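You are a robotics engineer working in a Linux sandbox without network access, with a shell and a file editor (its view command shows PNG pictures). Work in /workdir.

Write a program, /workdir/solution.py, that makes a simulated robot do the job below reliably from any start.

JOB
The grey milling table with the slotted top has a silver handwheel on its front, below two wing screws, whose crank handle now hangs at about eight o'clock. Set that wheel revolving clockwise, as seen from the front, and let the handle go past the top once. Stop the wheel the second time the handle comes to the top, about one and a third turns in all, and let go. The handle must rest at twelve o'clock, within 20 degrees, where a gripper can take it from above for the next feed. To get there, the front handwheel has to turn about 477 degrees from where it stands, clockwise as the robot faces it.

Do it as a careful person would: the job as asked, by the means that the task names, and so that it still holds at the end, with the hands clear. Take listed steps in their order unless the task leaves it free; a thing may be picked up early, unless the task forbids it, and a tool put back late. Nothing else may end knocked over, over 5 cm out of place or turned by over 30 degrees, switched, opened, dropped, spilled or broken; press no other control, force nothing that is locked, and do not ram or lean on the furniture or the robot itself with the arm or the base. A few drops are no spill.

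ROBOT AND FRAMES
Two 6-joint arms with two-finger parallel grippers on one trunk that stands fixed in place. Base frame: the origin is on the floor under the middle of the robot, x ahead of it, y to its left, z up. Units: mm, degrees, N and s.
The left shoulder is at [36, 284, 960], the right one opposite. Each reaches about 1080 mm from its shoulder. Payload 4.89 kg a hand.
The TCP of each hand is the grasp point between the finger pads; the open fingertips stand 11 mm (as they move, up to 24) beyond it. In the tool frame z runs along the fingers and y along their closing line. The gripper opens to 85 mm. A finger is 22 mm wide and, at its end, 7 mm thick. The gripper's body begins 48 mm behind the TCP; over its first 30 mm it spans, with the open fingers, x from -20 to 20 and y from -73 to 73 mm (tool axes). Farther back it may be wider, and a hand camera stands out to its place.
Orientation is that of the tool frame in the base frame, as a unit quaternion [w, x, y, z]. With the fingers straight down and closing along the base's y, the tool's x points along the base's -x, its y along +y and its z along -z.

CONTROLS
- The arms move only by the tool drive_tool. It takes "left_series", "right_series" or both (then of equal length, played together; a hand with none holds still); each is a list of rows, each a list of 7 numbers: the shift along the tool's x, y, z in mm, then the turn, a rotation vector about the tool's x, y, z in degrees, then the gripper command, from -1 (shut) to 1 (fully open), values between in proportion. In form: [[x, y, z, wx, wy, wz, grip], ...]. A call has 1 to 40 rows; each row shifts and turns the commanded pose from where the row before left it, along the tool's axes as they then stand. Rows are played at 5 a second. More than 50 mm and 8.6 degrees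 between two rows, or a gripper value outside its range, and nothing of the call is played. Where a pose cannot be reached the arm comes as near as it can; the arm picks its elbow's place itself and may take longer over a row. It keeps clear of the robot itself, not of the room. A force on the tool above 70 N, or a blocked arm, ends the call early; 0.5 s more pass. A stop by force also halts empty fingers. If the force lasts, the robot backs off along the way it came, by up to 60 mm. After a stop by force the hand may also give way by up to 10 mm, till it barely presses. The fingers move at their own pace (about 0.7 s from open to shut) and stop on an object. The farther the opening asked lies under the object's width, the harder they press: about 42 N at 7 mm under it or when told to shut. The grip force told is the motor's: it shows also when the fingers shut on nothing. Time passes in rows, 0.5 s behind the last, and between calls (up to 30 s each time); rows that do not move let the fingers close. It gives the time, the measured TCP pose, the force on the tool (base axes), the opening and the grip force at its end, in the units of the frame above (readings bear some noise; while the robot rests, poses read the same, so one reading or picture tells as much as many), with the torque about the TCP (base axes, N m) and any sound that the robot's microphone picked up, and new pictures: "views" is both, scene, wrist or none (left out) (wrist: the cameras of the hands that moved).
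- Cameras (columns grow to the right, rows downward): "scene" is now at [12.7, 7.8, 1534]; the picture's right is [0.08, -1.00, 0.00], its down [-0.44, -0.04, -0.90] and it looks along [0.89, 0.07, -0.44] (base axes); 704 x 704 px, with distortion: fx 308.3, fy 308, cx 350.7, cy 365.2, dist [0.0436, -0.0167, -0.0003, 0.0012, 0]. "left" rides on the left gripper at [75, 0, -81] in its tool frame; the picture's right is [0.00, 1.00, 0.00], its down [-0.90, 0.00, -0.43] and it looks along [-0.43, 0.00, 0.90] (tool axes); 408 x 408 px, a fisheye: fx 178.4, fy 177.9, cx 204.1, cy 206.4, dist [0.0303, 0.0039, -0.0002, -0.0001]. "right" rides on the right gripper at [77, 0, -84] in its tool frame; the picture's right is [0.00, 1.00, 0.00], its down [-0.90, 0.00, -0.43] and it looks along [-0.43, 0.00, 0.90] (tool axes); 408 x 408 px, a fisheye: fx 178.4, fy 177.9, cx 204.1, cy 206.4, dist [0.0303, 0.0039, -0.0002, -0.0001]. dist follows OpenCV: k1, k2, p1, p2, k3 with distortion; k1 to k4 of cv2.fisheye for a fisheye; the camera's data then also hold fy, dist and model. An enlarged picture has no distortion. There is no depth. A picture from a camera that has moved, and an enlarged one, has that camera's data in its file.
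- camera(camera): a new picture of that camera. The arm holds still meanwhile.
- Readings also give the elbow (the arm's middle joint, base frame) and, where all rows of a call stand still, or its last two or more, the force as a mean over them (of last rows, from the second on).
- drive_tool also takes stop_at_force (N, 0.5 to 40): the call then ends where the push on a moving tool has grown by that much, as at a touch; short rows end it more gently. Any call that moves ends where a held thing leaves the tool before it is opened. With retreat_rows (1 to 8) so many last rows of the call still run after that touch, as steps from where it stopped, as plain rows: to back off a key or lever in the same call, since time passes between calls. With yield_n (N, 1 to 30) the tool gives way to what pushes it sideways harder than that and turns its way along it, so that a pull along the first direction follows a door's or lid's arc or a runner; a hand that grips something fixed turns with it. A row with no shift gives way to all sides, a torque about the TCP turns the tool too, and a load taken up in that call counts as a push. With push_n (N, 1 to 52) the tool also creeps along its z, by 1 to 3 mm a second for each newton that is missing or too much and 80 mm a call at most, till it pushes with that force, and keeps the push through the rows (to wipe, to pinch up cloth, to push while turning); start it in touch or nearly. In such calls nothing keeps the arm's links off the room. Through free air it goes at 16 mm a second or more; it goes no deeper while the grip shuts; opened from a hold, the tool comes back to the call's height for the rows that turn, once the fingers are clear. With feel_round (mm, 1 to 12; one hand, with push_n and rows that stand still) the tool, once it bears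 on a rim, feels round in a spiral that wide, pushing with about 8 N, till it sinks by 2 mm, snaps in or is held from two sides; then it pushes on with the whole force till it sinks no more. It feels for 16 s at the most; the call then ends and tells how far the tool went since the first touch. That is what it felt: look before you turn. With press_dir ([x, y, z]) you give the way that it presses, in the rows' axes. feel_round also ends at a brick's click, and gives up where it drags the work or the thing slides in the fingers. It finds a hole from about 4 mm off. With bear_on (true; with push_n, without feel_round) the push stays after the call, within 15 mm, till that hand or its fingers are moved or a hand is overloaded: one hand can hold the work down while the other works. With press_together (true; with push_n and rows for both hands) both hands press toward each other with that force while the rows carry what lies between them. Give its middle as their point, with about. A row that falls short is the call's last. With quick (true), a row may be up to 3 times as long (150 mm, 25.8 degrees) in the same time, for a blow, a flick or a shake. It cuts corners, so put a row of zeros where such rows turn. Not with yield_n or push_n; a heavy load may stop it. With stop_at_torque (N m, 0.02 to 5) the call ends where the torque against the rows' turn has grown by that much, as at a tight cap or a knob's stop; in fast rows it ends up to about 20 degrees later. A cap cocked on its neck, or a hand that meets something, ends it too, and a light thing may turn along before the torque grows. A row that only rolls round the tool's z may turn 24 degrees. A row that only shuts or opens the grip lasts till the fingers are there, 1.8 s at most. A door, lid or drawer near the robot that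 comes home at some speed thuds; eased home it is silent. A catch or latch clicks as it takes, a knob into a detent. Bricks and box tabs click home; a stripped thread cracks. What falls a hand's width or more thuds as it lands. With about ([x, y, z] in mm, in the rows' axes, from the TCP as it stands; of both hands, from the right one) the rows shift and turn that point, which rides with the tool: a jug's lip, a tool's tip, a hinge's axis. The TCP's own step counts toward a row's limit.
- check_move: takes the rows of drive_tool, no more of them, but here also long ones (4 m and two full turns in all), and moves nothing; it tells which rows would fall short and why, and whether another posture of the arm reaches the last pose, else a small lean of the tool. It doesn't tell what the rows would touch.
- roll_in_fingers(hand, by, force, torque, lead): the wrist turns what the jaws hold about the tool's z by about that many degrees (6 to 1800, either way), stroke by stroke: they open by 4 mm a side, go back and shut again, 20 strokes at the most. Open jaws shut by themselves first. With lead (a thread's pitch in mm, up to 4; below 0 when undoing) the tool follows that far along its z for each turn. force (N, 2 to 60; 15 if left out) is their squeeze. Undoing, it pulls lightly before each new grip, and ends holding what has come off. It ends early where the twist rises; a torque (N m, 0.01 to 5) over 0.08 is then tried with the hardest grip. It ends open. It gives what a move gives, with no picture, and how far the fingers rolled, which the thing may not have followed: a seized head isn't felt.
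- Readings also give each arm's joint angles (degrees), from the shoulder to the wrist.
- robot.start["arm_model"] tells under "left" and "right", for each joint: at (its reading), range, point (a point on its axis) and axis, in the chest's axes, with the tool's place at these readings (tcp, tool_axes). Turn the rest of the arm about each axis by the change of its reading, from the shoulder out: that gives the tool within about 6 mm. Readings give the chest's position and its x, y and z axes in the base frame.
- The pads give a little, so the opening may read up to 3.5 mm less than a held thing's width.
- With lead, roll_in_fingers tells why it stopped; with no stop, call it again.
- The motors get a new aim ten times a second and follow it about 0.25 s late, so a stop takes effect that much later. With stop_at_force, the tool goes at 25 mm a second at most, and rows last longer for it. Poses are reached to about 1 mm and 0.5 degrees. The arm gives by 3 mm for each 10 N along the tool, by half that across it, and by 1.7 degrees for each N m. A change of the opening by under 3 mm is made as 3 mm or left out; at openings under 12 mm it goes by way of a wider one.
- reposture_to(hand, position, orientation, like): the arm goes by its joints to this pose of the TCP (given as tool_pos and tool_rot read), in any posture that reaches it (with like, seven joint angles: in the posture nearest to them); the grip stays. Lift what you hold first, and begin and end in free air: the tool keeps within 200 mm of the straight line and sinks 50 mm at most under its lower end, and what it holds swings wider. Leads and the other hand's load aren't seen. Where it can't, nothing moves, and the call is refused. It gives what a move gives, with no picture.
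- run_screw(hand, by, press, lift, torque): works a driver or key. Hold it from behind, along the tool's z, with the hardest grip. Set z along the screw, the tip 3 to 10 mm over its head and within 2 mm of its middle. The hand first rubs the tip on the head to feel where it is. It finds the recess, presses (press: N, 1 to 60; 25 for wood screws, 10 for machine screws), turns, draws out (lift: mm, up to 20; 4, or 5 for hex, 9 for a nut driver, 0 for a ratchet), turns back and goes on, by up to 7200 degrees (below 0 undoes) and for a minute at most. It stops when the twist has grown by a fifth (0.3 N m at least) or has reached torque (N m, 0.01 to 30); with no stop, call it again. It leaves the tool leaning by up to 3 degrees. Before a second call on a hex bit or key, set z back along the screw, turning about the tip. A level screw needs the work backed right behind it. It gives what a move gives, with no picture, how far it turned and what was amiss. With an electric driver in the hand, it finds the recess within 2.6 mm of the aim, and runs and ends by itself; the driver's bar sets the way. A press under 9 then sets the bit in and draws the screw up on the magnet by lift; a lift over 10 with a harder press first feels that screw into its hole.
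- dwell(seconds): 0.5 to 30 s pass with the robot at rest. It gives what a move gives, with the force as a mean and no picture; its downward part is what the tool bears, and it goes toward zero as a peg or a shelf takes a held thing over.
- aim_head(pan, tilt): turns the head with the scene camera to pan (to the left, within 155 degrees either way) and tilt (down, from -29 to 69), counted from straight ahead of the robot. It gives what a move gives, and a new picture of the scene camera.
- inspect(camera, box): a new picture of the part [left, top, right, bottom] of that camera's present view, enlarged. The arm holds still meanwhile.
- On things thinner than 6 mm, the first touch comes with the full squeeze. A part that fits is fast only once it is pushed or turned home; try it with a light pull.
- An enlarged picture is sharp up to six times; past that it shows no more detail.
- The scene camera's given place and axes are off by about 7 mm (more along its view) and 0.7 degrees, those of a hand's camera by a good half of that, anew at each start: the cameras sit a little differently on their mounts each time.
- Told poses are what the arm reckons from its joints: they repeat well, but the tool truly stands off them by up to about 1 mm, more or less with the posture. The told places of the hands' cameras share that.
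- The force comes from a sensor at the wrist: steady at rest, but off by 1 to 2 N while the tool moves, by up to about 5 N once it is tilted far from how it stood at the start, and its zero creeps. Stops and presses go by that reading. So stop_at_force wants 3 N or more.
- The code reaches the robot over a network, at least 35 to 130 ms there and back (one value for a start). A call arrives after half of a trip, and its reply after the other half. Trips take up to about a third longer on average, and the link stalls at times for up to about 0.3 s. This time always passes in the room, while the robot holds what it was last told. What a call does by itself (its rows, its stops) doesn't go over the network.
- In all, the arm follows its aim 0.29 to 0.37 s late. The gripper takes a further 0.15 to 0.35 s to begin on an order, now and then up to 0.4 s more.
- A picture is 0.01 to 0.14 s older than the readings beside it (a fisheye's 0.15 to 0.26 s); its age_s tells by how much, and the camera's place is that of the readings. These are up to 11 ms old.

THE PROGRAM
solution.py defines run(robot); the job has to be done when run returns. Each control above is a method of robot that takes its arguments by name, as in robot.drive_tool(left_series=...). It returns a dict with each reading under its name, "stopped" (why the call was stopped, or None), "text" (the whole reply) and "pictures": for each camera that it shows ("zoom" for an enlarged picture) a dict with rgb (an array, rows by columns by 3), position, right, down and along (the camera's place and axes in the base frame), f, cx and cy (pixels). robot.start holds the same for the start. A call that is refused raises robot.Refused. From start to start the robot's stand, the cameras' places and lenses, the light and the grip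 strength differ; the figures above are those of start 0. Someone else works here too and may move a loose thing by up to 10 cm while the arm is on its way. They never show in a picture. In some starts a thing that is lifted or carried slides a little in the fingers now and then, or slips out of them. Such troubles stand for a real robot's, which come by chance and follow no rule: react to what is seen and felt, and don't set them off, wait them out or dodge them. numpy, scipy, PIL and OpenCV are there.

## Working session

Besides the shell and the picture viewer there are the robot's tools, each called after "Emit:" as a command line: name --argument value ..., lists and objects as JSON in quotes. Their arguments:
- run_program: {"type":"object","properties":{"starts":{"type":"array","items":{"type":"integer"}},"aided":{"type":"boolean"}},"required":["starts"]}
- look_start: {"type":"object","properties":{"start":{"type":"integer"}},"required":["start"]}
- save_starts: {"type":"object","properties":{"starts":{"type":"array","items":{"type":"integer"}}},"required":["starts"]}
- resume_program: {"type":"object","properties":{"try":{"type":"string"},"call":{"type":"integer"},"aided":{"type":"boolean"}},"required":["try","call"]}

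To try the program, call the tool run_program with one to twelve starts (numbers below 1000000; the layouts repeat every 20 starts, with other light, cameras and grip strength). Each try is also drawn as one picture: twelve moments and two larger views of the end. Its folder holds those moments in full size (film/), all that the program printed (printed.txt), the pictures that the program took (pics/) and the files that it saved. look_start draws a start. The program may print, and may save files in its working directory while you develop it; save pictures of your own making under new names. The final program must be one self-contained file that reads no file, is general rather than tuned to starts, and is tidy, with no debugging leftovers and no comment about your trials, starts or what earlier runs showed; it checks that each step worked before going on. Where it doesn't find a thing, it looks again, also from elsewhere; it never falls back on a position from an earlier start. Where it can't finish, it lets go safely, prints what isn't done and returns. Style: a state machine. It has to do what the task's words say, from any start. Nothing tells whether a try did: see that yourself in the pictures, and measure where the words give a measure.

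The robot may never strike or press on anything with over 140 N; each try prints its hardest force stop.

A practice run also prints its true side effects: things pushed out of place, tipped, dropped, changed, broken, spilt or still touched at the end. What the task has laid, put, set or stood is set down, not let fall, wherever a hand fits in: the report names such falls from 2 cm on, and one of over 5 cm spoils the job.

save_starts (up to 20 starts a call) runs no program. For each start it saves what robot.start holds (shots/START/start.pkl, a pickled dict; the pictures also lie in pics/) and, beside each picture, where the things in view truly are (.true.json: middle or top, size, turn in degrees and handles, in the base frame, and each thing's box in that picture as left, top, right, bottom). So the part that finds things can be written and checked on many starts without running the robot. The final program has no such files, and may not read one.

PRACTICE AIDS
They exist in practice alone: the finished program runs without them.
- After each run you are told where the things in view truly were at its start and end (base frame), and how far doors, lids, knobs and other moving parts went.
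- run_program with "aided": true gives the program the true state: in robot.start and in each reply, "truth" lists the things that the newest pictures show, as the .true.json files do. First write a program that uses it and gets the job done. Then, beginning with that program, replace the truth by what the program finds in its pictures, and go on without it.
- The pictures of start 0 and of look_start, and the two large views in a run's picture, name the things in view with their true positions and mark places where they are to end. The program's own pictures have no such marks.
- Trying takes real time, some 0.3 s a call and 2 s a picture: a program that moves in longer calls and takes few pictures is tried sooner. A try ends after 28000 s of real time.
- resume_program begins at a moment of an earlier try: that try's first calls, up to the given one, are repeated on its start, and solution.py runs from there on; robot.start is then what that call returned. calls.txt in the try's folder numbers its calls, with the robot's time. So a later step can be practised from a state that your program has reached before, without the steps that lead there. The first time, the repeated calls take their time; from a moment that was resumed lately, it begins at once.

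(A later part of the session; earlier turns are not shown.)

View /workdir/dev/m1.png

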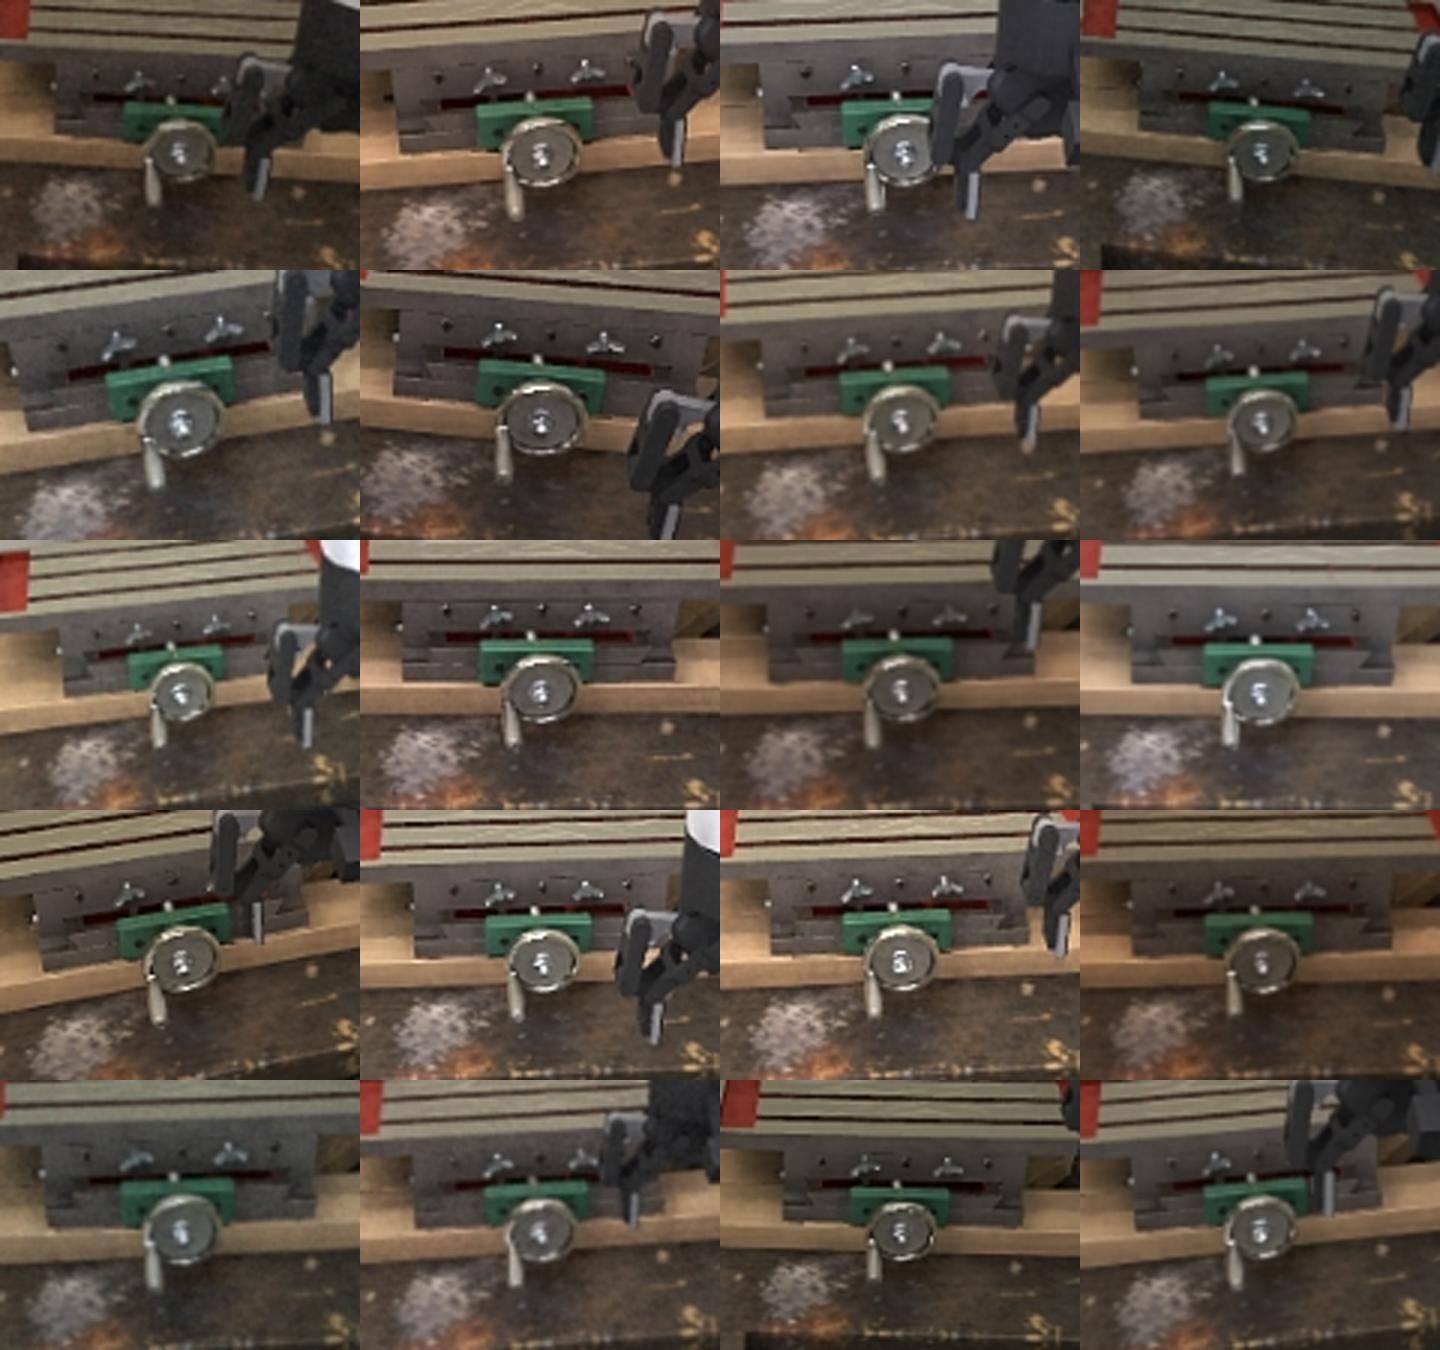

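View /workdir/dev/s15.png

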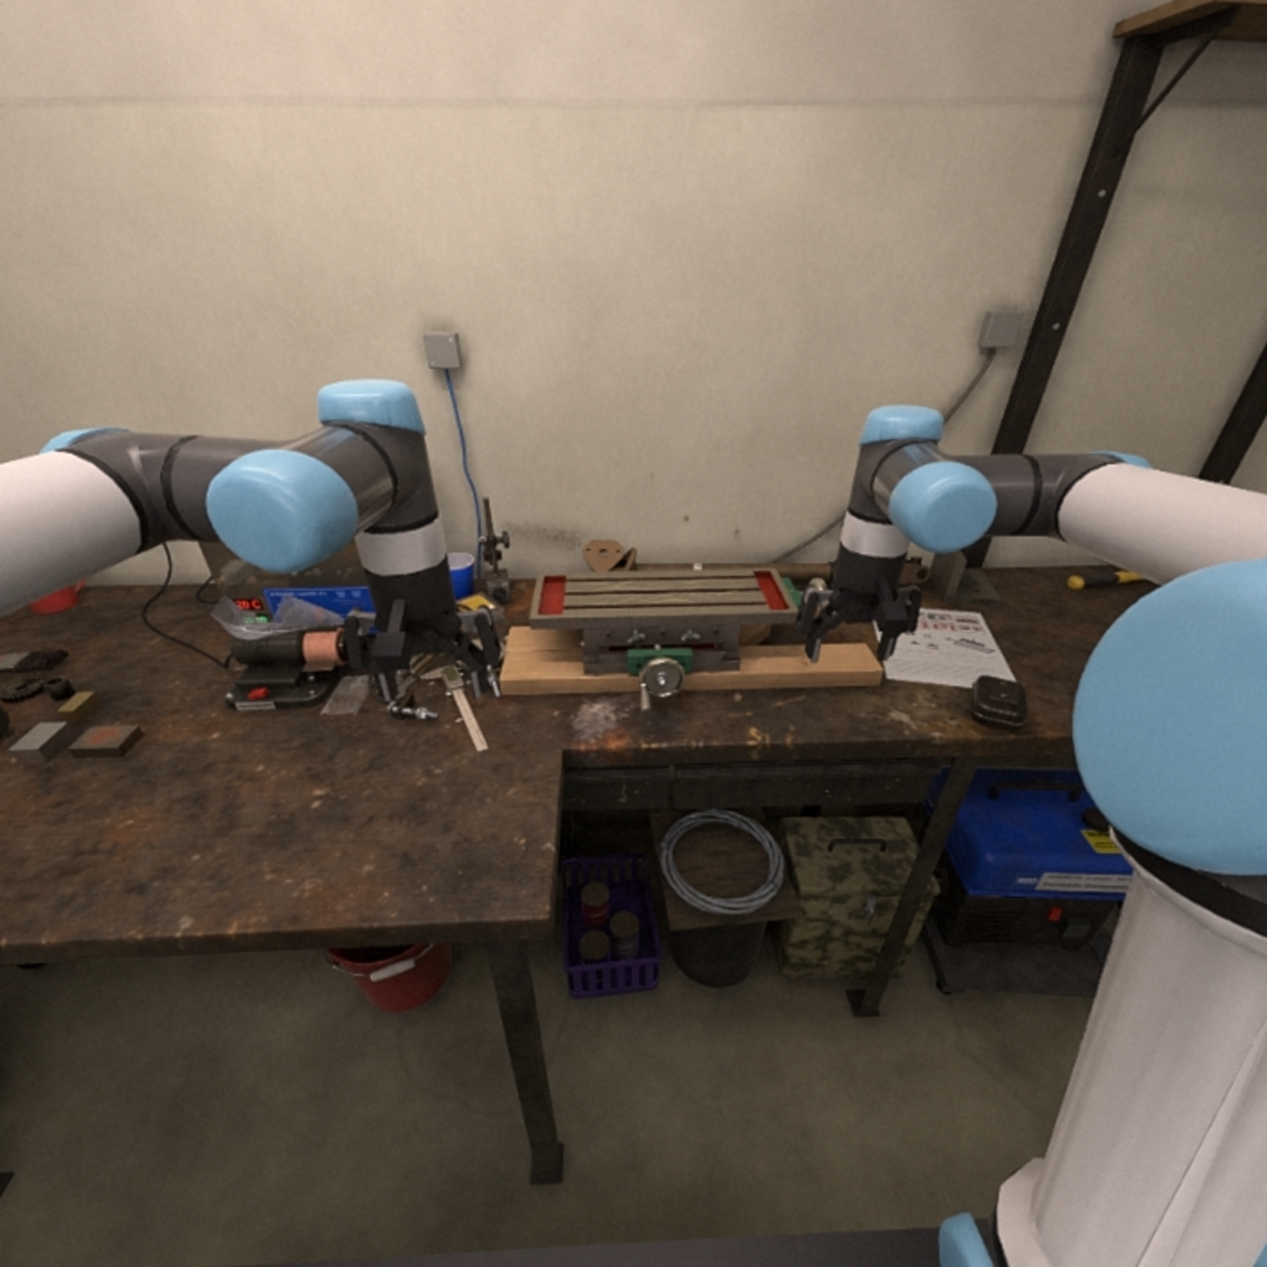

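```bash
cd /workdir; cat > solution.py <<'E'
import numpy as np, pickle
from scipy.spatial.transform import Rotation as Rot

def pose(r,h='right'):
    w,x,y,z=r[h+'_tool_rot']
    return np.array(r[h+'_tool_pos'],float),Rot.from_quat([x,y,z,w]).as_matrix()
def tool(pitch,yaw=0):
    return Rot.from_euler('z',yaw,degrees=True).as_matrix()@Rot.from_euler('y',-pitch,degrees=True).as_matrix()@np.diag([-1.,1,-1])
def rows_to(p0,R0,p1,R1,g,step=30,ang=6):
    rv=Rot.from_matrix(R0.T@R1).as_rotvec()
    n=max(1,int(np.ceil(max(np.linalg.norm(p1-p0)/step,np.degrees(np.linalg.norm(rv))/ang))))
    rows=[];R=R0
    for i in range(n):
        rows.append([*map(float,R.T@(p1-p0)/n),*map(float,np.degrees(rv)/n),g]);R=R@Rot.from_rotvec(rv/n).as_matrix()
    return rows
def run(robot):
    r=robot.start
    T={t['name']:t for t in (r['truth']['things'] if isinstance(r['truth'],dict) else r['truth'])}
    c=np.array(T['front handwheel']['centre']);b=T['front handwheel']['box']
    out={}
    def go(p,R,g=1):
        nonlocal r
        r=robot.drive_tool(right_series=rows_to(*pose(r),np.array(p,float),R,g),views='none');print(r['text'])
    go(c+[-280,-150,170],tool(0))
    u,v=(b[0]+b[2])/2,(b[1]+b[3])/2
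    z=robot.inspect(camera='scene',box=[int(u-58),int(v-58),int(u+58),int(v+58)]);print(z['text']);out['scenezoom']=z['pictures']['zoom']
    for i,(d,pitch,yaw) in enumerate([([-150,0,110],45,0),([-130,-70,90],45,15),([-110,0,60],45,0),([-90,20,70],25,0)]):
        go(c+d,tool(pitch,yaw))
        q=robot.camera(camera='right');out[f'cam{i}']=q['pictures']['right']
        z=robot.inspect(camera='right',box=[134,120,274,260]);print(z['text']);out[f'zoom{i}']=z['pictures']['zoom']
        print({k:v for k,v in z['pictures']['zoom'].items() if k!='rgb'},z['pictures']['zoom']['rgb'].shape)
    q=robot.camera(camera='scene')
    pickle.dump(out,open('out.pkl','wb'))
E
```

```text
(no output)
```

Emit:
run_program --starts '[0]' --aided true

```text
start 0: the program crashed; ended at 0 s after 0 calls; force stops 0; side effects: none; picture: runs/002_start0/film.png
truly, at the start (base frame, mm): front handwheel middle [797.0, -139.0, 946.0], turned to -0.1 degrees (shut 0.0, open 360.0); front handwheel grip middle [754.0, -108.0, 934.0], turned to 0.0 degrees (shut 0.0, open 360.0); right wing screw middle [863.0, -191.0, 981.0], turned to 0.0 degrees (shut 0.0, open 180.0); flange nut middle [789.0, 250.0, 890.0], turned 77.0 degrees; left wing screw middle [863.0, -100.0, 981.0], turned to 0.0 degrees (shut 0.0, open 180.0); short clamp bolt middle [792.0, 266.0, 891.0], turned 77.0 degrees; short bolt's clamp plate middle [810.0, 281.0, 892.0], slid to 11.0 (shut 0.0, open 66.0); digital caliper middle [811.0, 203.0, 884.0], turned -156.0 degrees; long board middle [887.0, -196.0, 897.0], turned -90.0 degrees; flange nut middle [870.0, 148.0, 895.0], turned -70.0 degrees; long bolt's clamp plate middle [880.0, 151.0, 898.0], slid to 31.5 (shut 0.0, open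 76.0); long clamp bolt middle [877.0, 150.0, 896.0], turned -70.0 degrees; caliper slider middle [886.0, 225.0, 889.0], slid to 0.0 (shut 0.0, open 150.0)
truly, at the end (base frame, mm): front handwheel middle [797.0, -139.0, 946.0], turned to -0.1 degrees (shut 0.0, open 360.0); front handwheel grip middle [754.0, -108.0, 934.0], turned to 0.0 degrees (shut 0.0, open 360.0); right wing screw middle [863.0, -191.0, 981.0], turned to 0.0 degrees (shut 0.0, open 180.0); flange nut middle [789.0, 250.0, 890.0], turned 77.0 degrees; left wing screw middle [863.0, -100.0, 981.0], turned to 0.0 degrees (shut 0.0, open 180.0); short clamp bolt middle [792.0, 266.0, 891.0], turned 77.0 degrees; short bolt's clamp plate middle [810.0, 281.0, 892.0], slid to 11.0 (shut 0.0, open 66.0); digital caliper middle [811.0, 203.0, 884.0], turned -156.0 degrees; long board middle [887.0, -196.0, 897.0], turned -90.0 degrees; flange nut middle [870.0, 148.0, 895.0], turned -70.0 degrees; long bolt's clamp plate middle [880.0, 151.0, 898.0], slid to 31.5 (shut 0.0, open 76.0); long clamp bolt middle [877.0, 150.0, 896.0], turned -70.0 degrees; caliper slider middle [886.0, 225.0, 889.0], slid to 0.0 (shut 0.0, open 150.0)
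truly, parts that move: front handwheel turns from 0 (shut) to 360 (open) degrees: -0.1 at the start, -0.1 to -0.1 on the way, -0.1 at the end; front handwheel grip turns from 0 (shut) to 360 (open) degrees: 0 at the start, 0 to 0 on the way, 0 at the end; right wing screw turns from 0 (shut) to 180 (open) degrees: 0 at the start, 0 to 0 on the way, 0 at the end; left wing screw turns from 0 (shut) to 180 (open) degrees: 0 at the start, 0 to 0 on the way, 0 at the end; short bolt's clamp plate slides from 0 (shut) to 66 (open) mm: 11 at the start, 11 to 11 on the way, 11 at the end; long bolt's clamp plate slides from 0 (shut) to 76 (open) mm: 31.5 at the start, 31.5 to 31.5 on the way, 31.5 at the end; caliper slider slides from 0 (shut) to 150 (open) mm: 0 at the start, 0 to 0 on the way, 0 at the end
Traceback (most recent call last):
  File "solution.py", line 19, in run
    c=np.array(T['front handwheel']['centre']);b=T['front handwheel']['box']
                                                 ~~~~~~~~~~~~~~~~~~~~^^^^^^^
KeyError: 'box'
```

```bash
cd /workdir; python3 - <<'E'
s=open('solution.py').read()
s=s.replace(";b=T['front handwheel']['box']","")
s=s.replace("    u,v=(b[0]+b[2])/2,(b[1]+b[3])/2\n","    P=robot.start['pictures']['scene'];d=c-P['position'];u=P['cx']+P['f']*(d@P['right'])/(d@P['along']);v=P['cy']+P['f']*(d@P['down'])/(d@P['along'])\n")
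open('solution.py','w').write(s)
E
```

```text
(no output)
```

Emit:
run_program --starts '[0]' --aided true

```text
start 0: the program ran to its end; ended at 9 s after 15 calls; force stops 0; side effects: none; picture: runs/003_start0/film.png
truly, at the start (base frame, mm): front handwheel middle [797.0, -139.0, 946.0], turned to -0.1 degrees (shut 0.0, open 360.0); front handwheel grip middle [754.0, -108.0, 934.0], turned to 0.0 degrees (shut 0.0, open 360.0); right wing screw middle [863.0, -191.0, 981.0], turned to 0.0 degrees (shut 0.0, open 180.0); flange nut middle [789.0, 250.0, 890.0], turned 77.0 degrees; left wing screw middle [863.0, -100.0, 981.0], turned to 0.0 degrees (shut 0.0, open 180.0); short clamp bolt middle [792.0, 266.0, 891.0], turned 77.0 degrees; short bolt's clamp plate middle [810.0, 281.0, 892.0], slid to 11.0 (shut 0.0, open 66.0); digital caliper middle [811.0, 203.0, 884.0], turned -156.0 degrees; long board middle [887.0, -196.0, 897.0], turned -90.0 degrees; flange nut middle [870.0, 148.0, 895.0], turned -70.0 degrees; long bolt's clamp plate middle [880.0, 151.0, 898.0], slid to 31.5 (shut 0.0, open 76.0); long clamp bolt middle [877.0, 150.0, 896.0], turned -70.0 degrees; caliper slider middle [886.0, 225.0, 889.0], slid to 0.0 (shut 0.0, open 150.0)
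truly, at the end (base frame, mm): front handwheel middle [797.0, -139.0, 946.0], turned to -0.1 degrees (shut 0.0, open 360.0); front handwheel grip middle [754.0, -108.0, 934.0], turned to 0.0 degrees (shut 0.0, open 360.0); left wing screw middle [863.0, -100.0, 981.0], turned to 0.0 degrees (shut 0.0, open 180.0); right wing screw middle [863.0, -191.0, 981.0], turned to 0.0 degrees (shut 0.0, open 180.0); long board middle [887.0, -196.0, 897.0], turned -90.0 degrees; cross slide table middle [943.0, -145.0, 940.0], turned -90.0 degrees; slotted table middle [965.0, -162.0, 995.0], slid to -0.0 (shut -95.0, open 115.0); saddle middle [964.0, -145.0, 966.0], slid to -0.0 (shut -25.0, open 75.0); mitred board middle [975.0, -118.0, 897.0], turned -90.0 degrees; narrow bench drawer middle [900.0, -48.0, 773.0], slid to 0.0 (shut 0.0, open 300.0); flange nut middle [870.0, 148.0, 895.0], turned -70.0 degrees; long bolt's clamp plate middle [880.0, 151.0, 898.0], slid to 31.5 (shut 0.0, open 76.0); long clamp bolt middle [877.0, 150.0, 896.0], turned -70.0 degrees; digital caliper middle [811.0, 203.0, 884.0], turned -156.0 degrees; flange nut middle [789.0, 250.0, 890.0], turned 77.0 degrees; short clamp bolt middle [792.0, 266.0, 891.0], turned 77.0 degrees
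truly, parts that move: front handwheel turns from 0 (shut) to 360 (open) degrees: -0.1 at the start, -0.1 to -0.1 on the way, -0.1 at the end; front handwheel grip turns from 0 (shut) to 360 (open) degrees: 0 at the start, 0 to 0 on the way, 0 at the end; right wing screw turns from 0 (shut) to 180 (open) degrees: 0 at the start, 0 to 0 on the way, 0 at the end; left wing screw turns from 0 (shut) to 180 (open) degrees: 0 at the start, 0 to 0 on the way, 0 at the end; short bolt's clamp plate slides from 0 (shut) to 66 (open) mm: 11 at the start, 11 to 11 on the way, 11 at the end; long bolt's clamp plate slides from 0 (shut) to 76 (open) mm: 31.5 at the start, 31.5 to 31.5 on the way, 31.5 at the end; caliper slider slides from 0 (shut) to 150 (open) mm: 0 at the start, 0 to 0 on the way, 0 at the end; slotted table slides from -95 (shut) to 115 (open) mm: -0 at the start, -0 to -0 on the way, -0 at the end
 pan, tilt: [4.5, 26.3]
2.57 times; it has an f, cx and cy of its own
{'position': array([ 556.7, -239.1, 1040.9]), 'right': array([-0.2597,  0.9657, -0.0013]), 'down': array([0.3141, 0.0858, 0.9455]), 'along': array([ 0.9131,  0.2451, -0.3256]), 'f': 457.7, 'cx': 204.1, 'cy': 255.5, 'age_s': 0.192} (408, 408, 3)
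clock: 6.8
left_tool_pos: [523.2, 201.2, 1145.7]
left_tool_rot: [0.0, 0.0, 1.0, 0.0]
left_contact_force: [0.0, 0.0, 0.3]
left_torque: [0.01, 0.0, 0.0]
left_finger_gap: 85.2
left_finger_force: 0.0
left_joint angles: [10.1, 0.3, 0.0, 89.3, 89.6, 90.0, 10.1]
left_elbow: [61.1, 413.0, 1385.0]
right_tool_pos: [687.0, -138.2, 1005.6]
right_tool_rot: [0.379, -0.002, 0.925, 0.001]
right_contact_force: [-0.3, 3.9, -0.1]
right_torque: [-0.32, -0.11, -0.43]
right_finger_gap: 85.2
right_finger_force: 0.0
right_joint angles: [17.1, 20.0, 0.0, 109.7, 173.0, 101.8, 12.2]
right_elbow: [197.0, -371.0, 1359.1]
right joints allow a turn about the tool's z of: [160.0, -180.0]
chest position: [-0.0, 0.0, 959.9]
chest axes: [[1.0, 0.0001, 0.0], [-0.0001, 1.0, 0.0], [0.0, 0.0, 1.0]]
head pan, tilt: [4.5, 26.3]
2.57 times; it has an f, cx and cy of its own
{'position': array([ 572.8, -138.7, 1011.6]), 'right': array([-0.004 ,  1.    ,  0.0017]), 'down': array([ 3.398e-01, -2.000e-04,  9.404e-01]), 'along': array([ 0.9404,  0.0043, -0.3398]), 'f': 457.7, 'cx': 204.1, 'cy': 255.5, 'age_s': 0.193} (408, 408, 3)
clock: 8.4
left_tool_pos: [523.3, 200.8, 1145.7]
left_tool_rot: [0.0, 0.0, 1.0, 0.0]
left_contact_force: [0.3, 0.0, 0.4]
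left_torque: [0.02, 0.07, 0.0]
left_finger_gap: 85.2
left_finger_force: 0.0
left_joint angles: [10.2, 0.4, 0.0, 89.3, 89.6, 90.0, 10.1]
left_elbow: [61.1, 413.0, 1385.0]
right_tool_pos: [706.7, -119.3, 1016.2]
right_tool_rot: [0.217, 0.002, 0.976, -0.001]
right_contact_force: [0.6, 2.3, 0.1]
right_torque: [-0.26, 0.04, -0.16]
right_finger_gap: 85.2
right_finger_force: 0.1
right_joint angles: [16.5, 21.9, 0.0, 92.2, 138.2, 97.1, 15.2]
right_elbow: [210.2, -368.0, 1354.0]
right joints allow a turn about the tool's z of: [160.0, -190.0]
chest position: [-0.0, -0.1, 959.9]
chest axes: [[1.0, 0.0, 0.0], [0.0, 1.0, 0.0], [0.0, 0.0, 1.0]]
head pan, tilt: [4.5, 26.3]
2.57 times; it has an f, cx and cy of its own
{'position': array([ 601.3, -118.9, 1059.8]), 'right': array([4.3e-03, 1.0e+00, 1.0e-04]), 'down': array([ 0.6353, -0.0029,  0.7723]), 'along': array([ 0.7723, -0.0032, -0.6353]), 'f': 457.7, 'cx': 204.1, 'cy': 255.5, 'age_s': 0.203} (408, 408, 3)
```

```bash
cd /workdir; ls runs/003_start0 runs/003_start0/pics; cat runs/003_start0/calls.txt | cut -c1-200; grep -E "right_tool_pos|right_contact|right_joint|times" runs/003_start0/printed.txt; cat > dev/m2.py <<'E'
import pickle,numpy as np,cv2
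o=pickle.load(open('runs/003_start0/out.pkl','rb'))
a=np.hstack([o[f'cam{i}']['rgb'] for i in range(4)]);b=np.hstack([o[f'zoom{i}']['rgb'] for i in range(4)])
cv2.imwrite('dev/m2.png',np.vstack([a,b])[...,::-1])
cv2.imwrite('dev/m3.png',o['scenezoom']['rgb'][...,::-1]);print({k:v for k,v in o['scenezoom'].items() if k!='rgb'})
E
python3 dev/m2.py
```

```text
runs/003_start0:
calls.txt
film
film.png
out.pkl
pics
printed.txt
solution.py

runs/003_start0/pics:
000_left.json
000_left.png
000_right.json
000_right.png
000_scene.json
000_scene.png
002_zoom.json
002_zoom.png
004_right.json
004_right.png
005_zoom.json
005_zoom.png
008_right.json
008_right.png
009_zoom.json
009_zoom.png
011_right.json
011_right.png
012_zoom.json
012_zoom.png
014_right.json
014_right.png
015_zoom.json
015_zoom.png
016_scene.json
016_scene.png
1 1.5 s drive_tool
2 1.6 s inspect
3 3.9 s drive_tool
4 4.0 s camera
5 4.0 s inspect
6 5.3 s drive_tool
7 5.4 s camera
8 5.5 s inspect
9 6.8 s drive_tool
10 6.8 s camera
11 6.9 s inspect
12 8.4 s drive_tool
13 8.5 s camera
14 8.6 s inspect
15 8.6 s camera
right_tool_pos: [517.3, -288.8, 1116.1]
right_contact_force: [-0.5, -1.1, 0.4]
right_joint angles: [-0.5, -4.7, 0.0, 98.4, 93.7, 89.8, -0.5]
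6.10 times; it has an f, cx and cy of its own
right_tool_pos: [646.9, -139.7, 1055.3]
right_contact_force: [0.8, 3.5, 0.9]
right_joint angles: [18.7, 11.6, 0.0, 112.1, 166.9, 103.5, 13.4]
2.57 times; it has an f, cx and cy of its own
right_tool_pos: [667.1, -209.1, 1036.4]
right_contact_force: [-0.2, 4.7, -0.8]
right_joint angles: [4.2, 9.9, 0.0, 118.4, 173.3, 82.3, -7.9]
2.57 times; it has an f, cx and cy of its own
right_tool_pos: [687.0, -138.2, 1005.6]
right_contact_force: [-0.3, 3.9, -0.1]
right_joint angles: [17.1, 20.0, 0.0, 109.7, 173.0, 101.8, 12.2]
2.57 times; it has an f, cx and cy of its own
right_tool_pos: [706.7, -119.3, 1016.2]
right_contact_force: [0.6, 2.3, 0.1]
right_joint angles: [16.5, 21.9, 0.0, 92.2, 138.2, 97.1, 15.2]
2.57 times; it has an f, cx and cy of its own
{'position': array([  12.7,    7.8, 1534. ]), 'right': array([ 0.0792, -0.9969,  0.    ]), 'down': array([-0.4411, -0.035 , -0.8968]), 'along': array([ 0.894 ,  0.071 , -0.4425]), 'f': 1879.8, 'cx': -55.1, 'cy': -10.9, 'age_s': 0.027}
```

View /workdir/dev/m2.png

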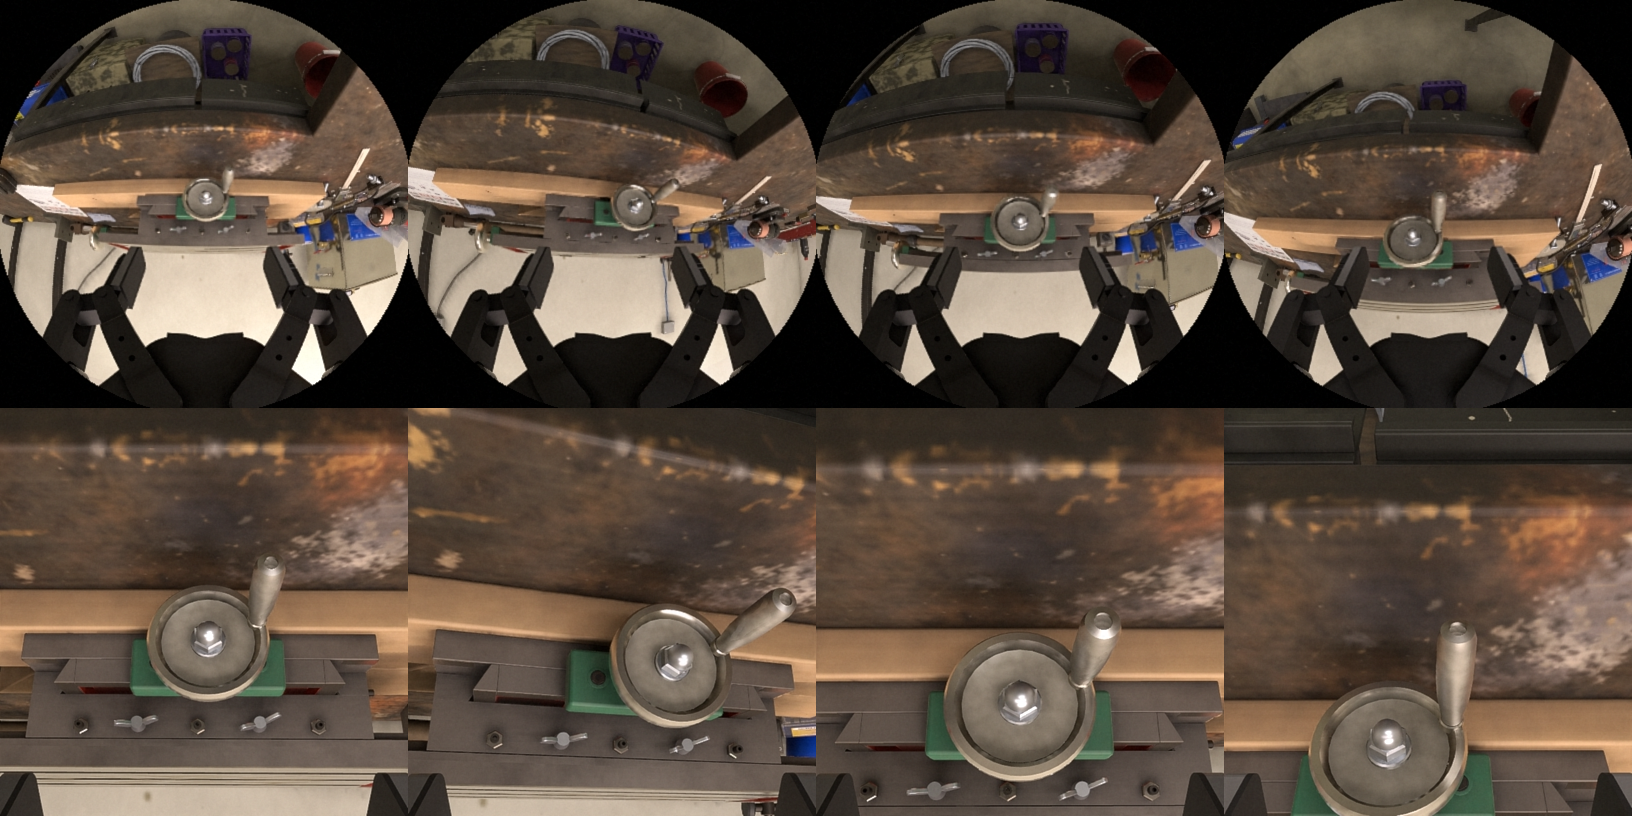

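View /workdir/dev/m3.png

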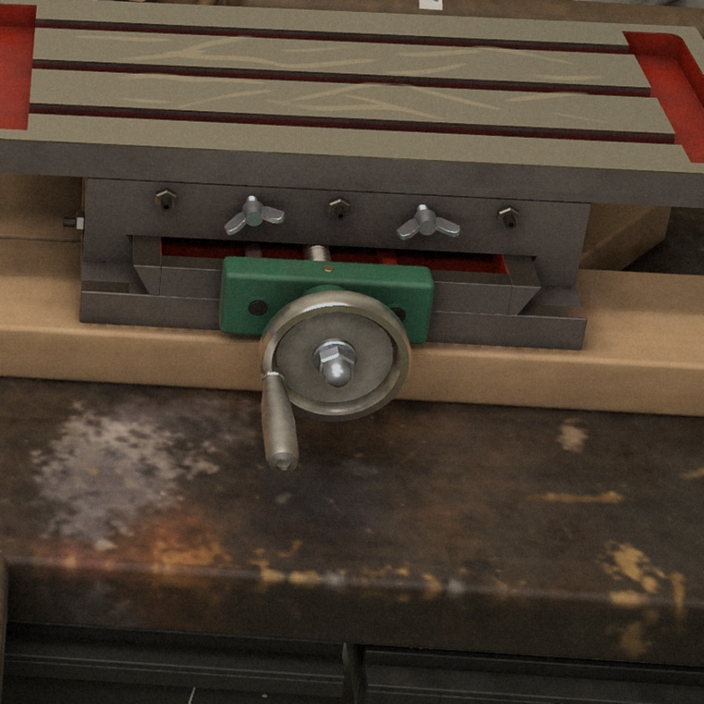

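View /workdir/runs/003_start0/film.png

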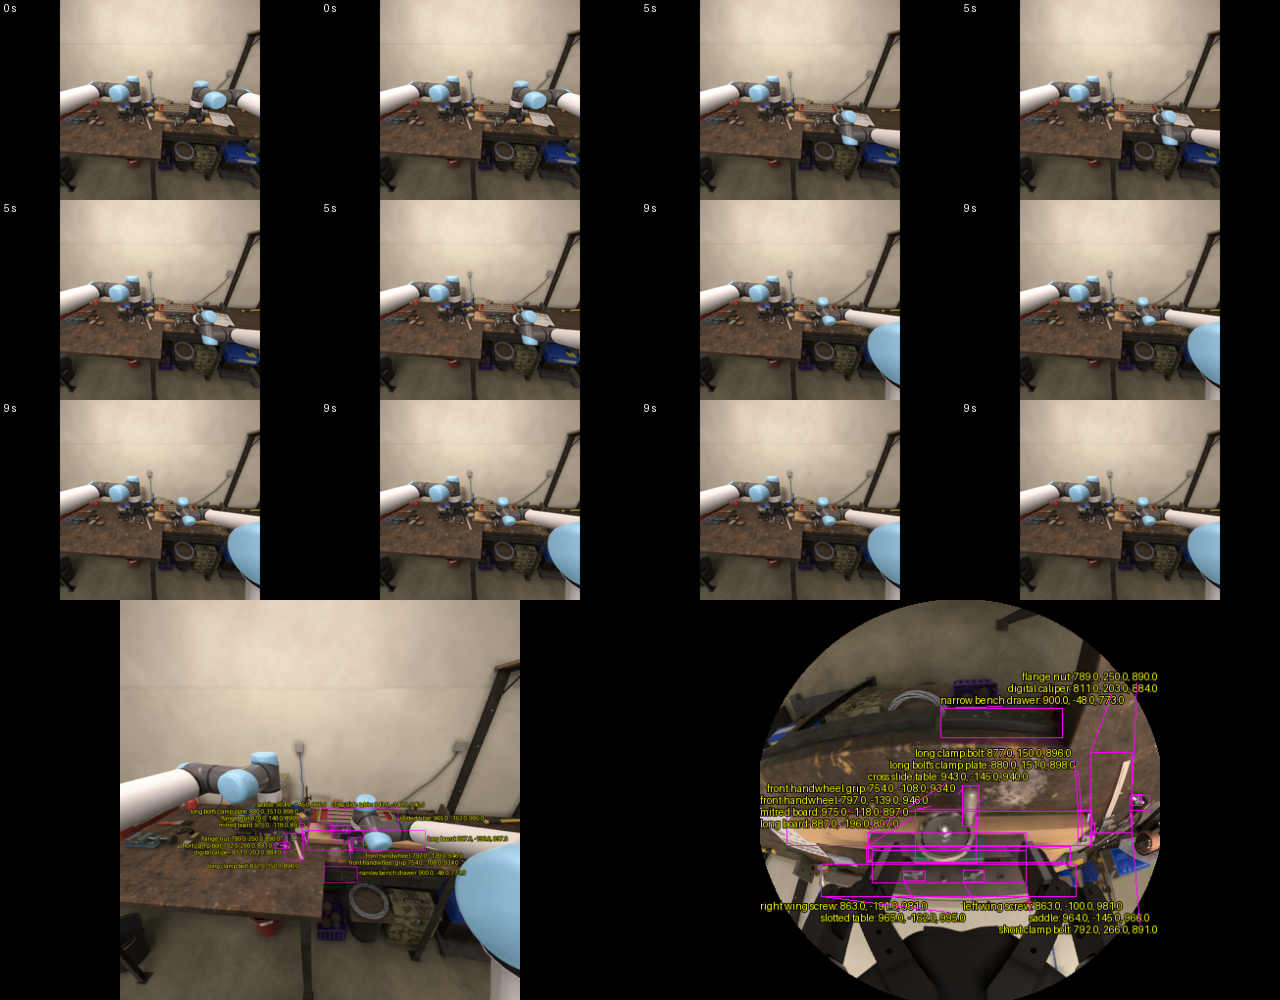

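```bash
cd /workdir; cat > dev/m3.py <<'E'
import pickle,numpy as np,cv2
o=pickle.load(open('runs/003_start0/out.pkl','rb'))
def proj(P,X):
    d=X-P['position'];z=d@P['along'];return np.stack([P['cx']+P['f']*(d@P['right'])/z,P['cy']+P['f']*(d@P['down'])/z],-1)
tiles=[]
a=np.linspace(0,2*np.pi,60)
for k in ['zoom0','zoom1','zoom2','zoom3']:
    P=o[k];S=4
    im=cv2.resize(P['rgb'],None,fx=S,fy=S,interpolation=cv2.INTER_CUBIC)
    c=proj(P,np.array([775,-130,946.]))
    x0,y0=int(c[0]-100),int(min(c[1]-110,208))
    print(k,x0,y0)
    t=im[y0*S:(y0+200)*S,x0*S:(x0+200)*S].copy()
    for g in range(0,200,20):
        cv2.putText(t,str(x0+g),(g*S,12),0,0.4,(255,255,0));cv2.line(t,(g*S+2,14),(g*S+2,24),(255,255,0))
        cv2.putText(t,str(y0+g),(0,g*S+4),0,0.4,(255,255,0));cv2.line(t,(26,g*S+2),(36,g*S+2),(255,255,0))
    tiles.append(t)
cv2.imwrite('dev/m2.png',np.vstack([np.hstack(tiles[:2]),np.hstack(tiles[2:])])[...,::-1])
E
python3 dev/m3.py
```

```text
zoom0 122 99
zoom1 190 124
zoom2 120 160
zoom3 81 195
```

View /workdir/dev/m2.png

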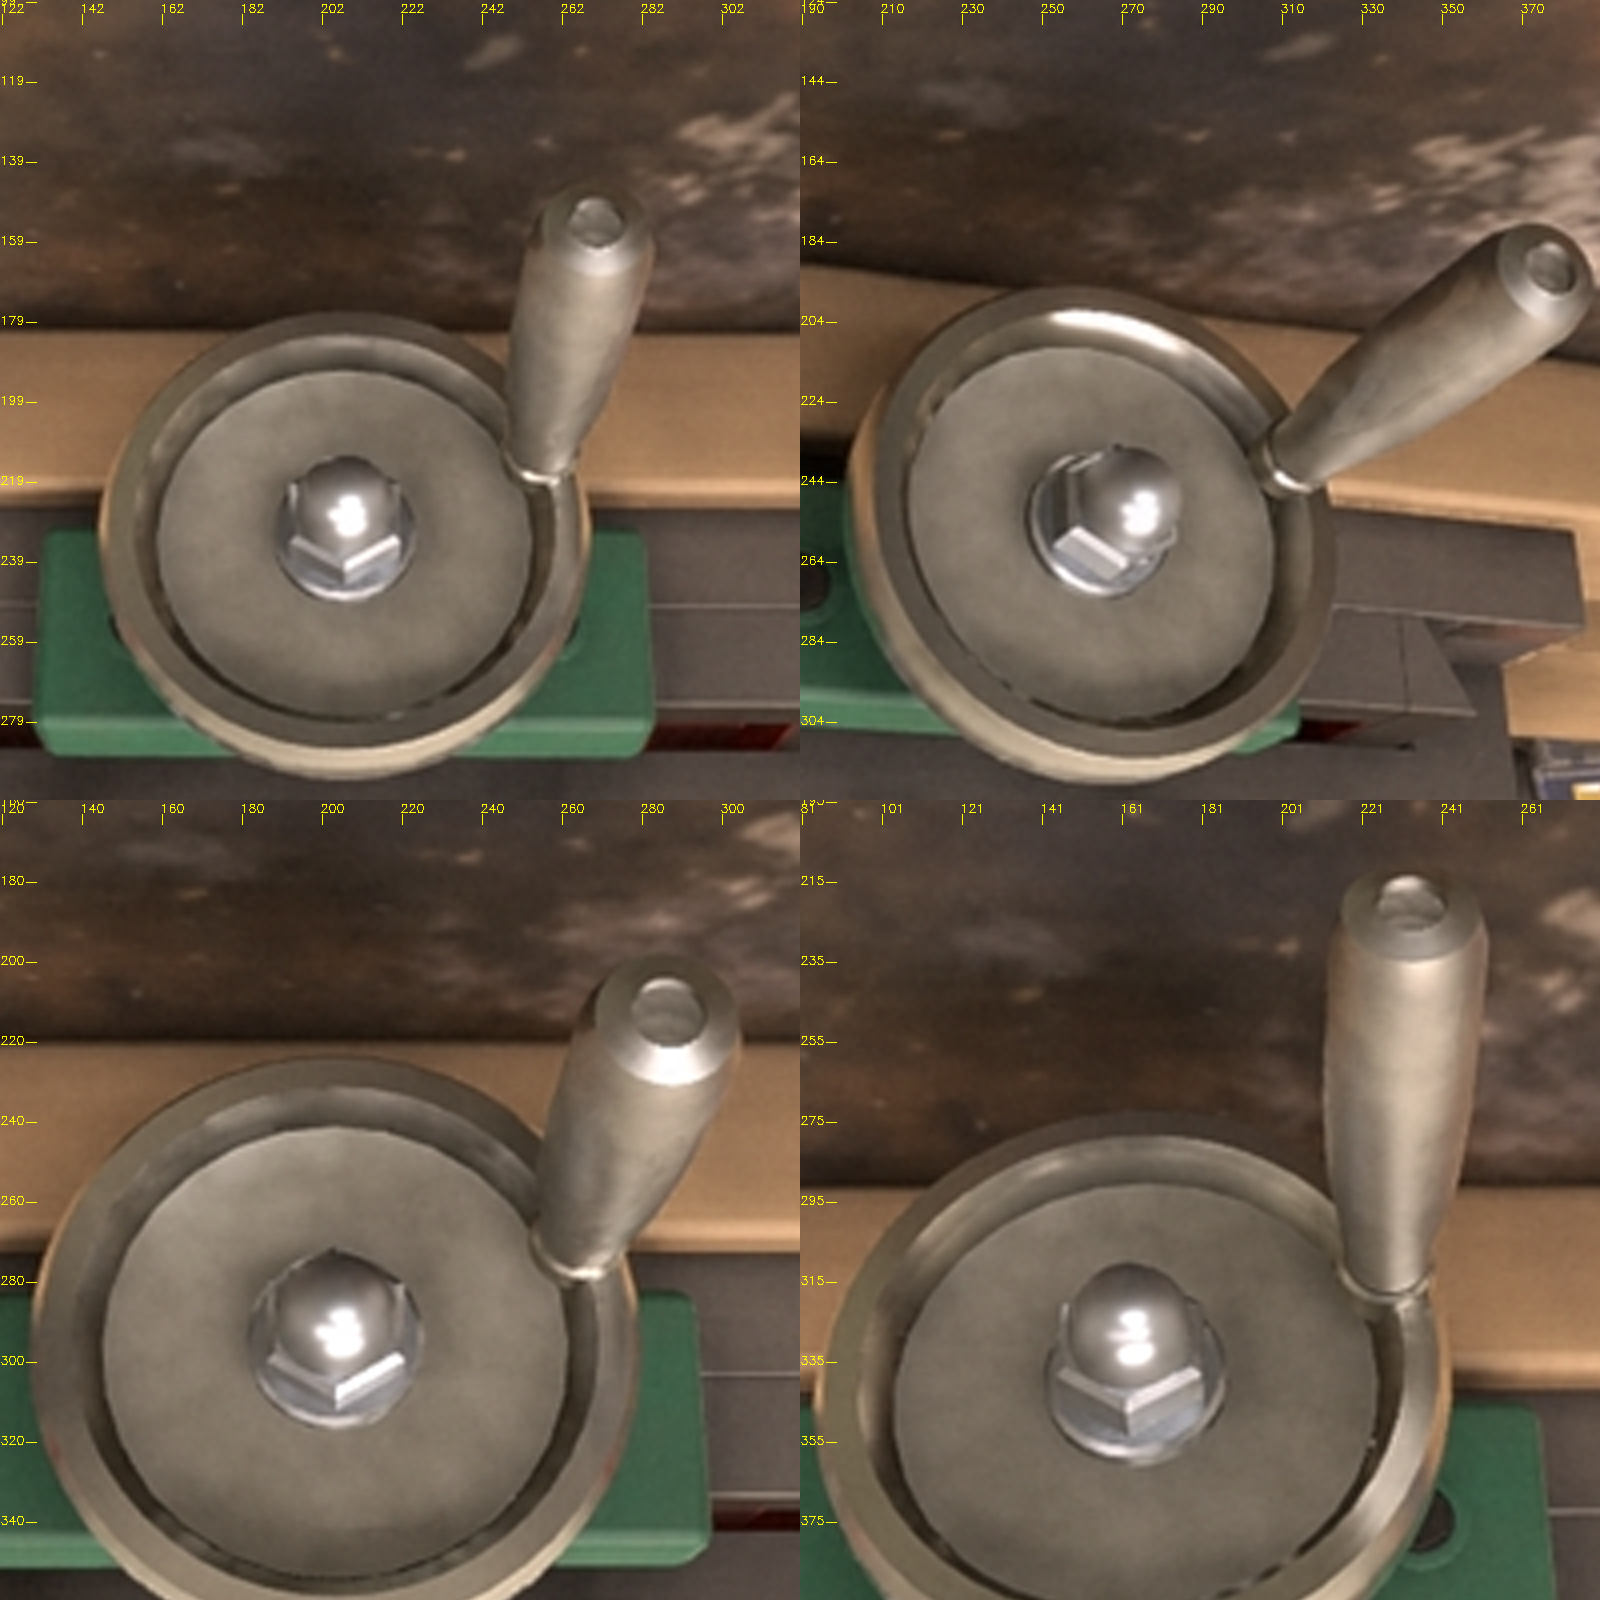

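```bash
cd /workdir; cat > dev/tri.py <<'E'
import pickle,numpy as np,cv2
from scipy.optimize import least_squares
o=pickle.load(open('runs/003_start0/out.pkl','rb'))
V=[o[f'zoom{i}'] for i in range(4)];off=[(122,99),(190,124),(120,160),(81,195)];tile=[(0,0),(800,0),(0,800),(800,800)]
def px(i,p): return (np.array(p,float)-tile[i]+0.5)/4-0.5+off[i]
def proj(P,X):
    d=X-P['position'];z=d@P['along'];return np.stack([P['cx']+P['f']*(d@P['right'])/z,P['cy']+P['f']*(d@P['down'])/z],-1)
def ray(P,p): return P['along']+P['right']*(p[0]-P['cx'])/P['f']+P['down']*(p[1]-P['cy'])/P['f']
def tri(pts):
    r=least_squares(lambda X:np.concatenate([proj(V[i],X)-px(i,p) for i,p in pts.items()]),[750,-120,940.]);return r.x.round(1),np.abs(r.fun).max().round(2)
print('tip',tri({0:(597,222),1:(1552,269),2:(669,1012),3:(1411,903)}))
print('base',tri({0:(541,452),1:(1287,459),2:(579,1240),3:(1385,1265)}))
def circ(pts):
    def f(q):
        out=[]
        for i,L in pts.items():
            for p in L:
                d=ray(V[i],px(i,p));X=V[i]['position']+d*(q[0]-V[i]['position'][0])/d[0]
                out.append(np.hypot(X[1]-q[1],X[2]-q[2])-q[3])
        return out
    r=least_squares(f,[790,-139,946,30.]);return r.x.round(1),np.abs(r.fun).max().round(2)
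print('dish',circ({0:[(157,540),(532,540),(345,371),(345,716)],1:[(908,515),(1275,555),(1065,347),(1125,717)],2:[(103,1345),(568,1350),(335,1127),(335,1575)],3:[(893,1410),(1378,1400),(1140,1184)]}))
print('washer',circ({0:[(276,535),(414,535),(345,601)],1:[(1027,520),(1100,596)],2:[(249,1345),(423,1345),(336,1428)],3:[(1045,1385),(1225,1380),(1135,1463)]}))
print('rim outer',circ({0:[(103,535),(585,535),(345,311),(345,747)],1:[(1336,560),(1080,286),(1150,756),(876,510)],2:[(33,1340),(636,1340),(335,1056)],3:[(1140,1110)]}))
print('rim inner',circ({0:[(134,535),(555,535),(345,335),(345,722)],1:[(1312,560),(1080,310),(1140,730)],2:[(75,1340),(600,1340),(335,1086)],3:[(1140,1135),(855,1400)]}))
print('green',tri({0:(650,720),2:(710,1540),1:(1298,724)}),tri({0:(643,535),2:(695,1295),3:(1535,1408)}))
E
python3 dev/tri.py
```

```text
tip (array([ 725.6, -107.9,  939.9]), np.float64(1.26))
base (array([ 789.9, -108.3,  940.2]), np.float64(1.39))
dish (array([ 795.8, -138.3,  952.1,   29. ]), np.float64(0.47))
washer (array([ 795.1, -138.4,  952.3,   10.8]), np.float64(0.48))
rim outer (array([ 789.4, -138.3,  952. ,   36.2]), np.float64(0.79))
rim inner (array([ 789.6, -138.2,  952. ,   32.1]), np.float64(0.46))
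green (array([836.3, -84.9, 970.1]), np.float64(1.05)) (array([833.6, -85.2, 935.3]), np.float64(1.1))
```

```bash
cd /workdir; cat > dev/lib.py <<'E'
import numpy as np, pickle
from scipy.spatial.transform import Rotation as Rot
np.set_printoptions(precision=1,suppress=True)
def pose(r,h='right'):
    w,x,y,z=r[h+'_tool_rot']
    return np.array(r[h+'_tool_pos'],float),Rot.from_quat([x,y,z,w]).as_matrix()
def tool(pitch,yaw=0,roll=0):
    return Rot.from_euler('z',yaw,degrees=True).as_matrix()@Rot.from_euler('y',-pitch,degrees=True).as_matrix()@np.diag([-1.,1,-1])@Rot.from_euler('z',roll,degrees=True).as_matrix()
def rows_to(p0,R0,p1,R1,g,step=30,ang=6):
    rv=Rot.from_matrix(R0.T@R1).as_rotvec()
    n=max(1,int(np.ceil(max(np.linalg.norm(p1-p0)/step,np.degrees(np.linalg.norm(rv))/ang))))
    rows=[];R=R0
    for i in range(n):
        rows.append([*map(float,R.T@(p1-p0)/n),*map(float,np.degrees(rv)/n),g]);R=R@Rot.from_rotvec(rv/n).as_matrix()
    return rows
def truth(r):
    return {t['name']:t for t in (r['truth']['things'] if isinstance(r['truth'],dict) else r['truth'])}
E
cat dev/lib.py > solution.py; cat >> solution.py <<'E'
def run(robot):
    r=robot.start
    c=np.array(truth(r)['front handwheel']['centre'])
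    out={}
    def log(tag):
        T=truth(r) if 'truth' in r else {}
        print(tag,r['clock'],np.array(r['right_tool_pos'])-c,r['right_tool_rot'],'F',r['right_contact_force'],'T',r['right_torque'],r['right_finger_gap'],r['right_finger_force'],r['stopped'],T.get('front handwheel',{}).get('now'),T.get('front handwheel grip',{}).get('now'))
    def go(p,R,g=1,step=30,**k):
        nonlocal r
        r=robot.drive_tool(right_series=rows_to(*pose(r),np.array(p,float),R,g,step),views='none',**k);log('go')
    def rows(L,views='none',**k):
        nonlocal r
        r=robot.drive_tool(right_series=L,views=views,**k)
    R=tool(25)
    def at(a): return c+[-55,-32.5*np.sin(np.radians(a)),32.5*np.cos(np.radians(a))]-8*R[:,2]
    a=-111.7
    go(at(a)-60*R[:,2],R,0.2)
    go(at(a)+[0,3,0],R,0.2,step=12)
    rows([[0]*6+[0.2]]*3,views='wrist');log('tare');out['open']=r['pictures']['right']
    rows([[0]*6+[-1]]*1);log('shut');print(r['text'])
    rows([[0]*6+[-1]]*3,views='wrist');log('hold');out['shut']=r['pictures']['right']
    rows([[0]*6+[-1]]*3);log('hold')
    for i in range(3):
        rows([[0,-1,0,0,0,0,-1]]+[[0]*6+[-1]]*3);log('shift')
    while a<359:
        b=min(a+45,360)
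        A=np.linspace(a,b,6)
        L=[[*map(float,R.T@(at(A[i+1])-at(A[i]))),0,0,0,-1] for i in range(5)]
        rows(L+[[0]*6+[-1]]*2,views='wrist');a=b;log(f'a={a:.0f} want {at(a)-c}');out[f'crank{a:.0f}']=r['pictures']['right']
    rows([[0]*6+[0.2]]);log('open')
    go(at(a)-60*R[:,2],R,0.2,step=12)
    go(c+[-110,0,70],tool(45))
    z=robot.inspect(camera='right',box=[154,150,254,250]);out['end']=z['pictures']['zoom'];r=z;log('end')
    pickle.dump(out,open('out.pkl','wb'))
E
```

```text
(no output)
```

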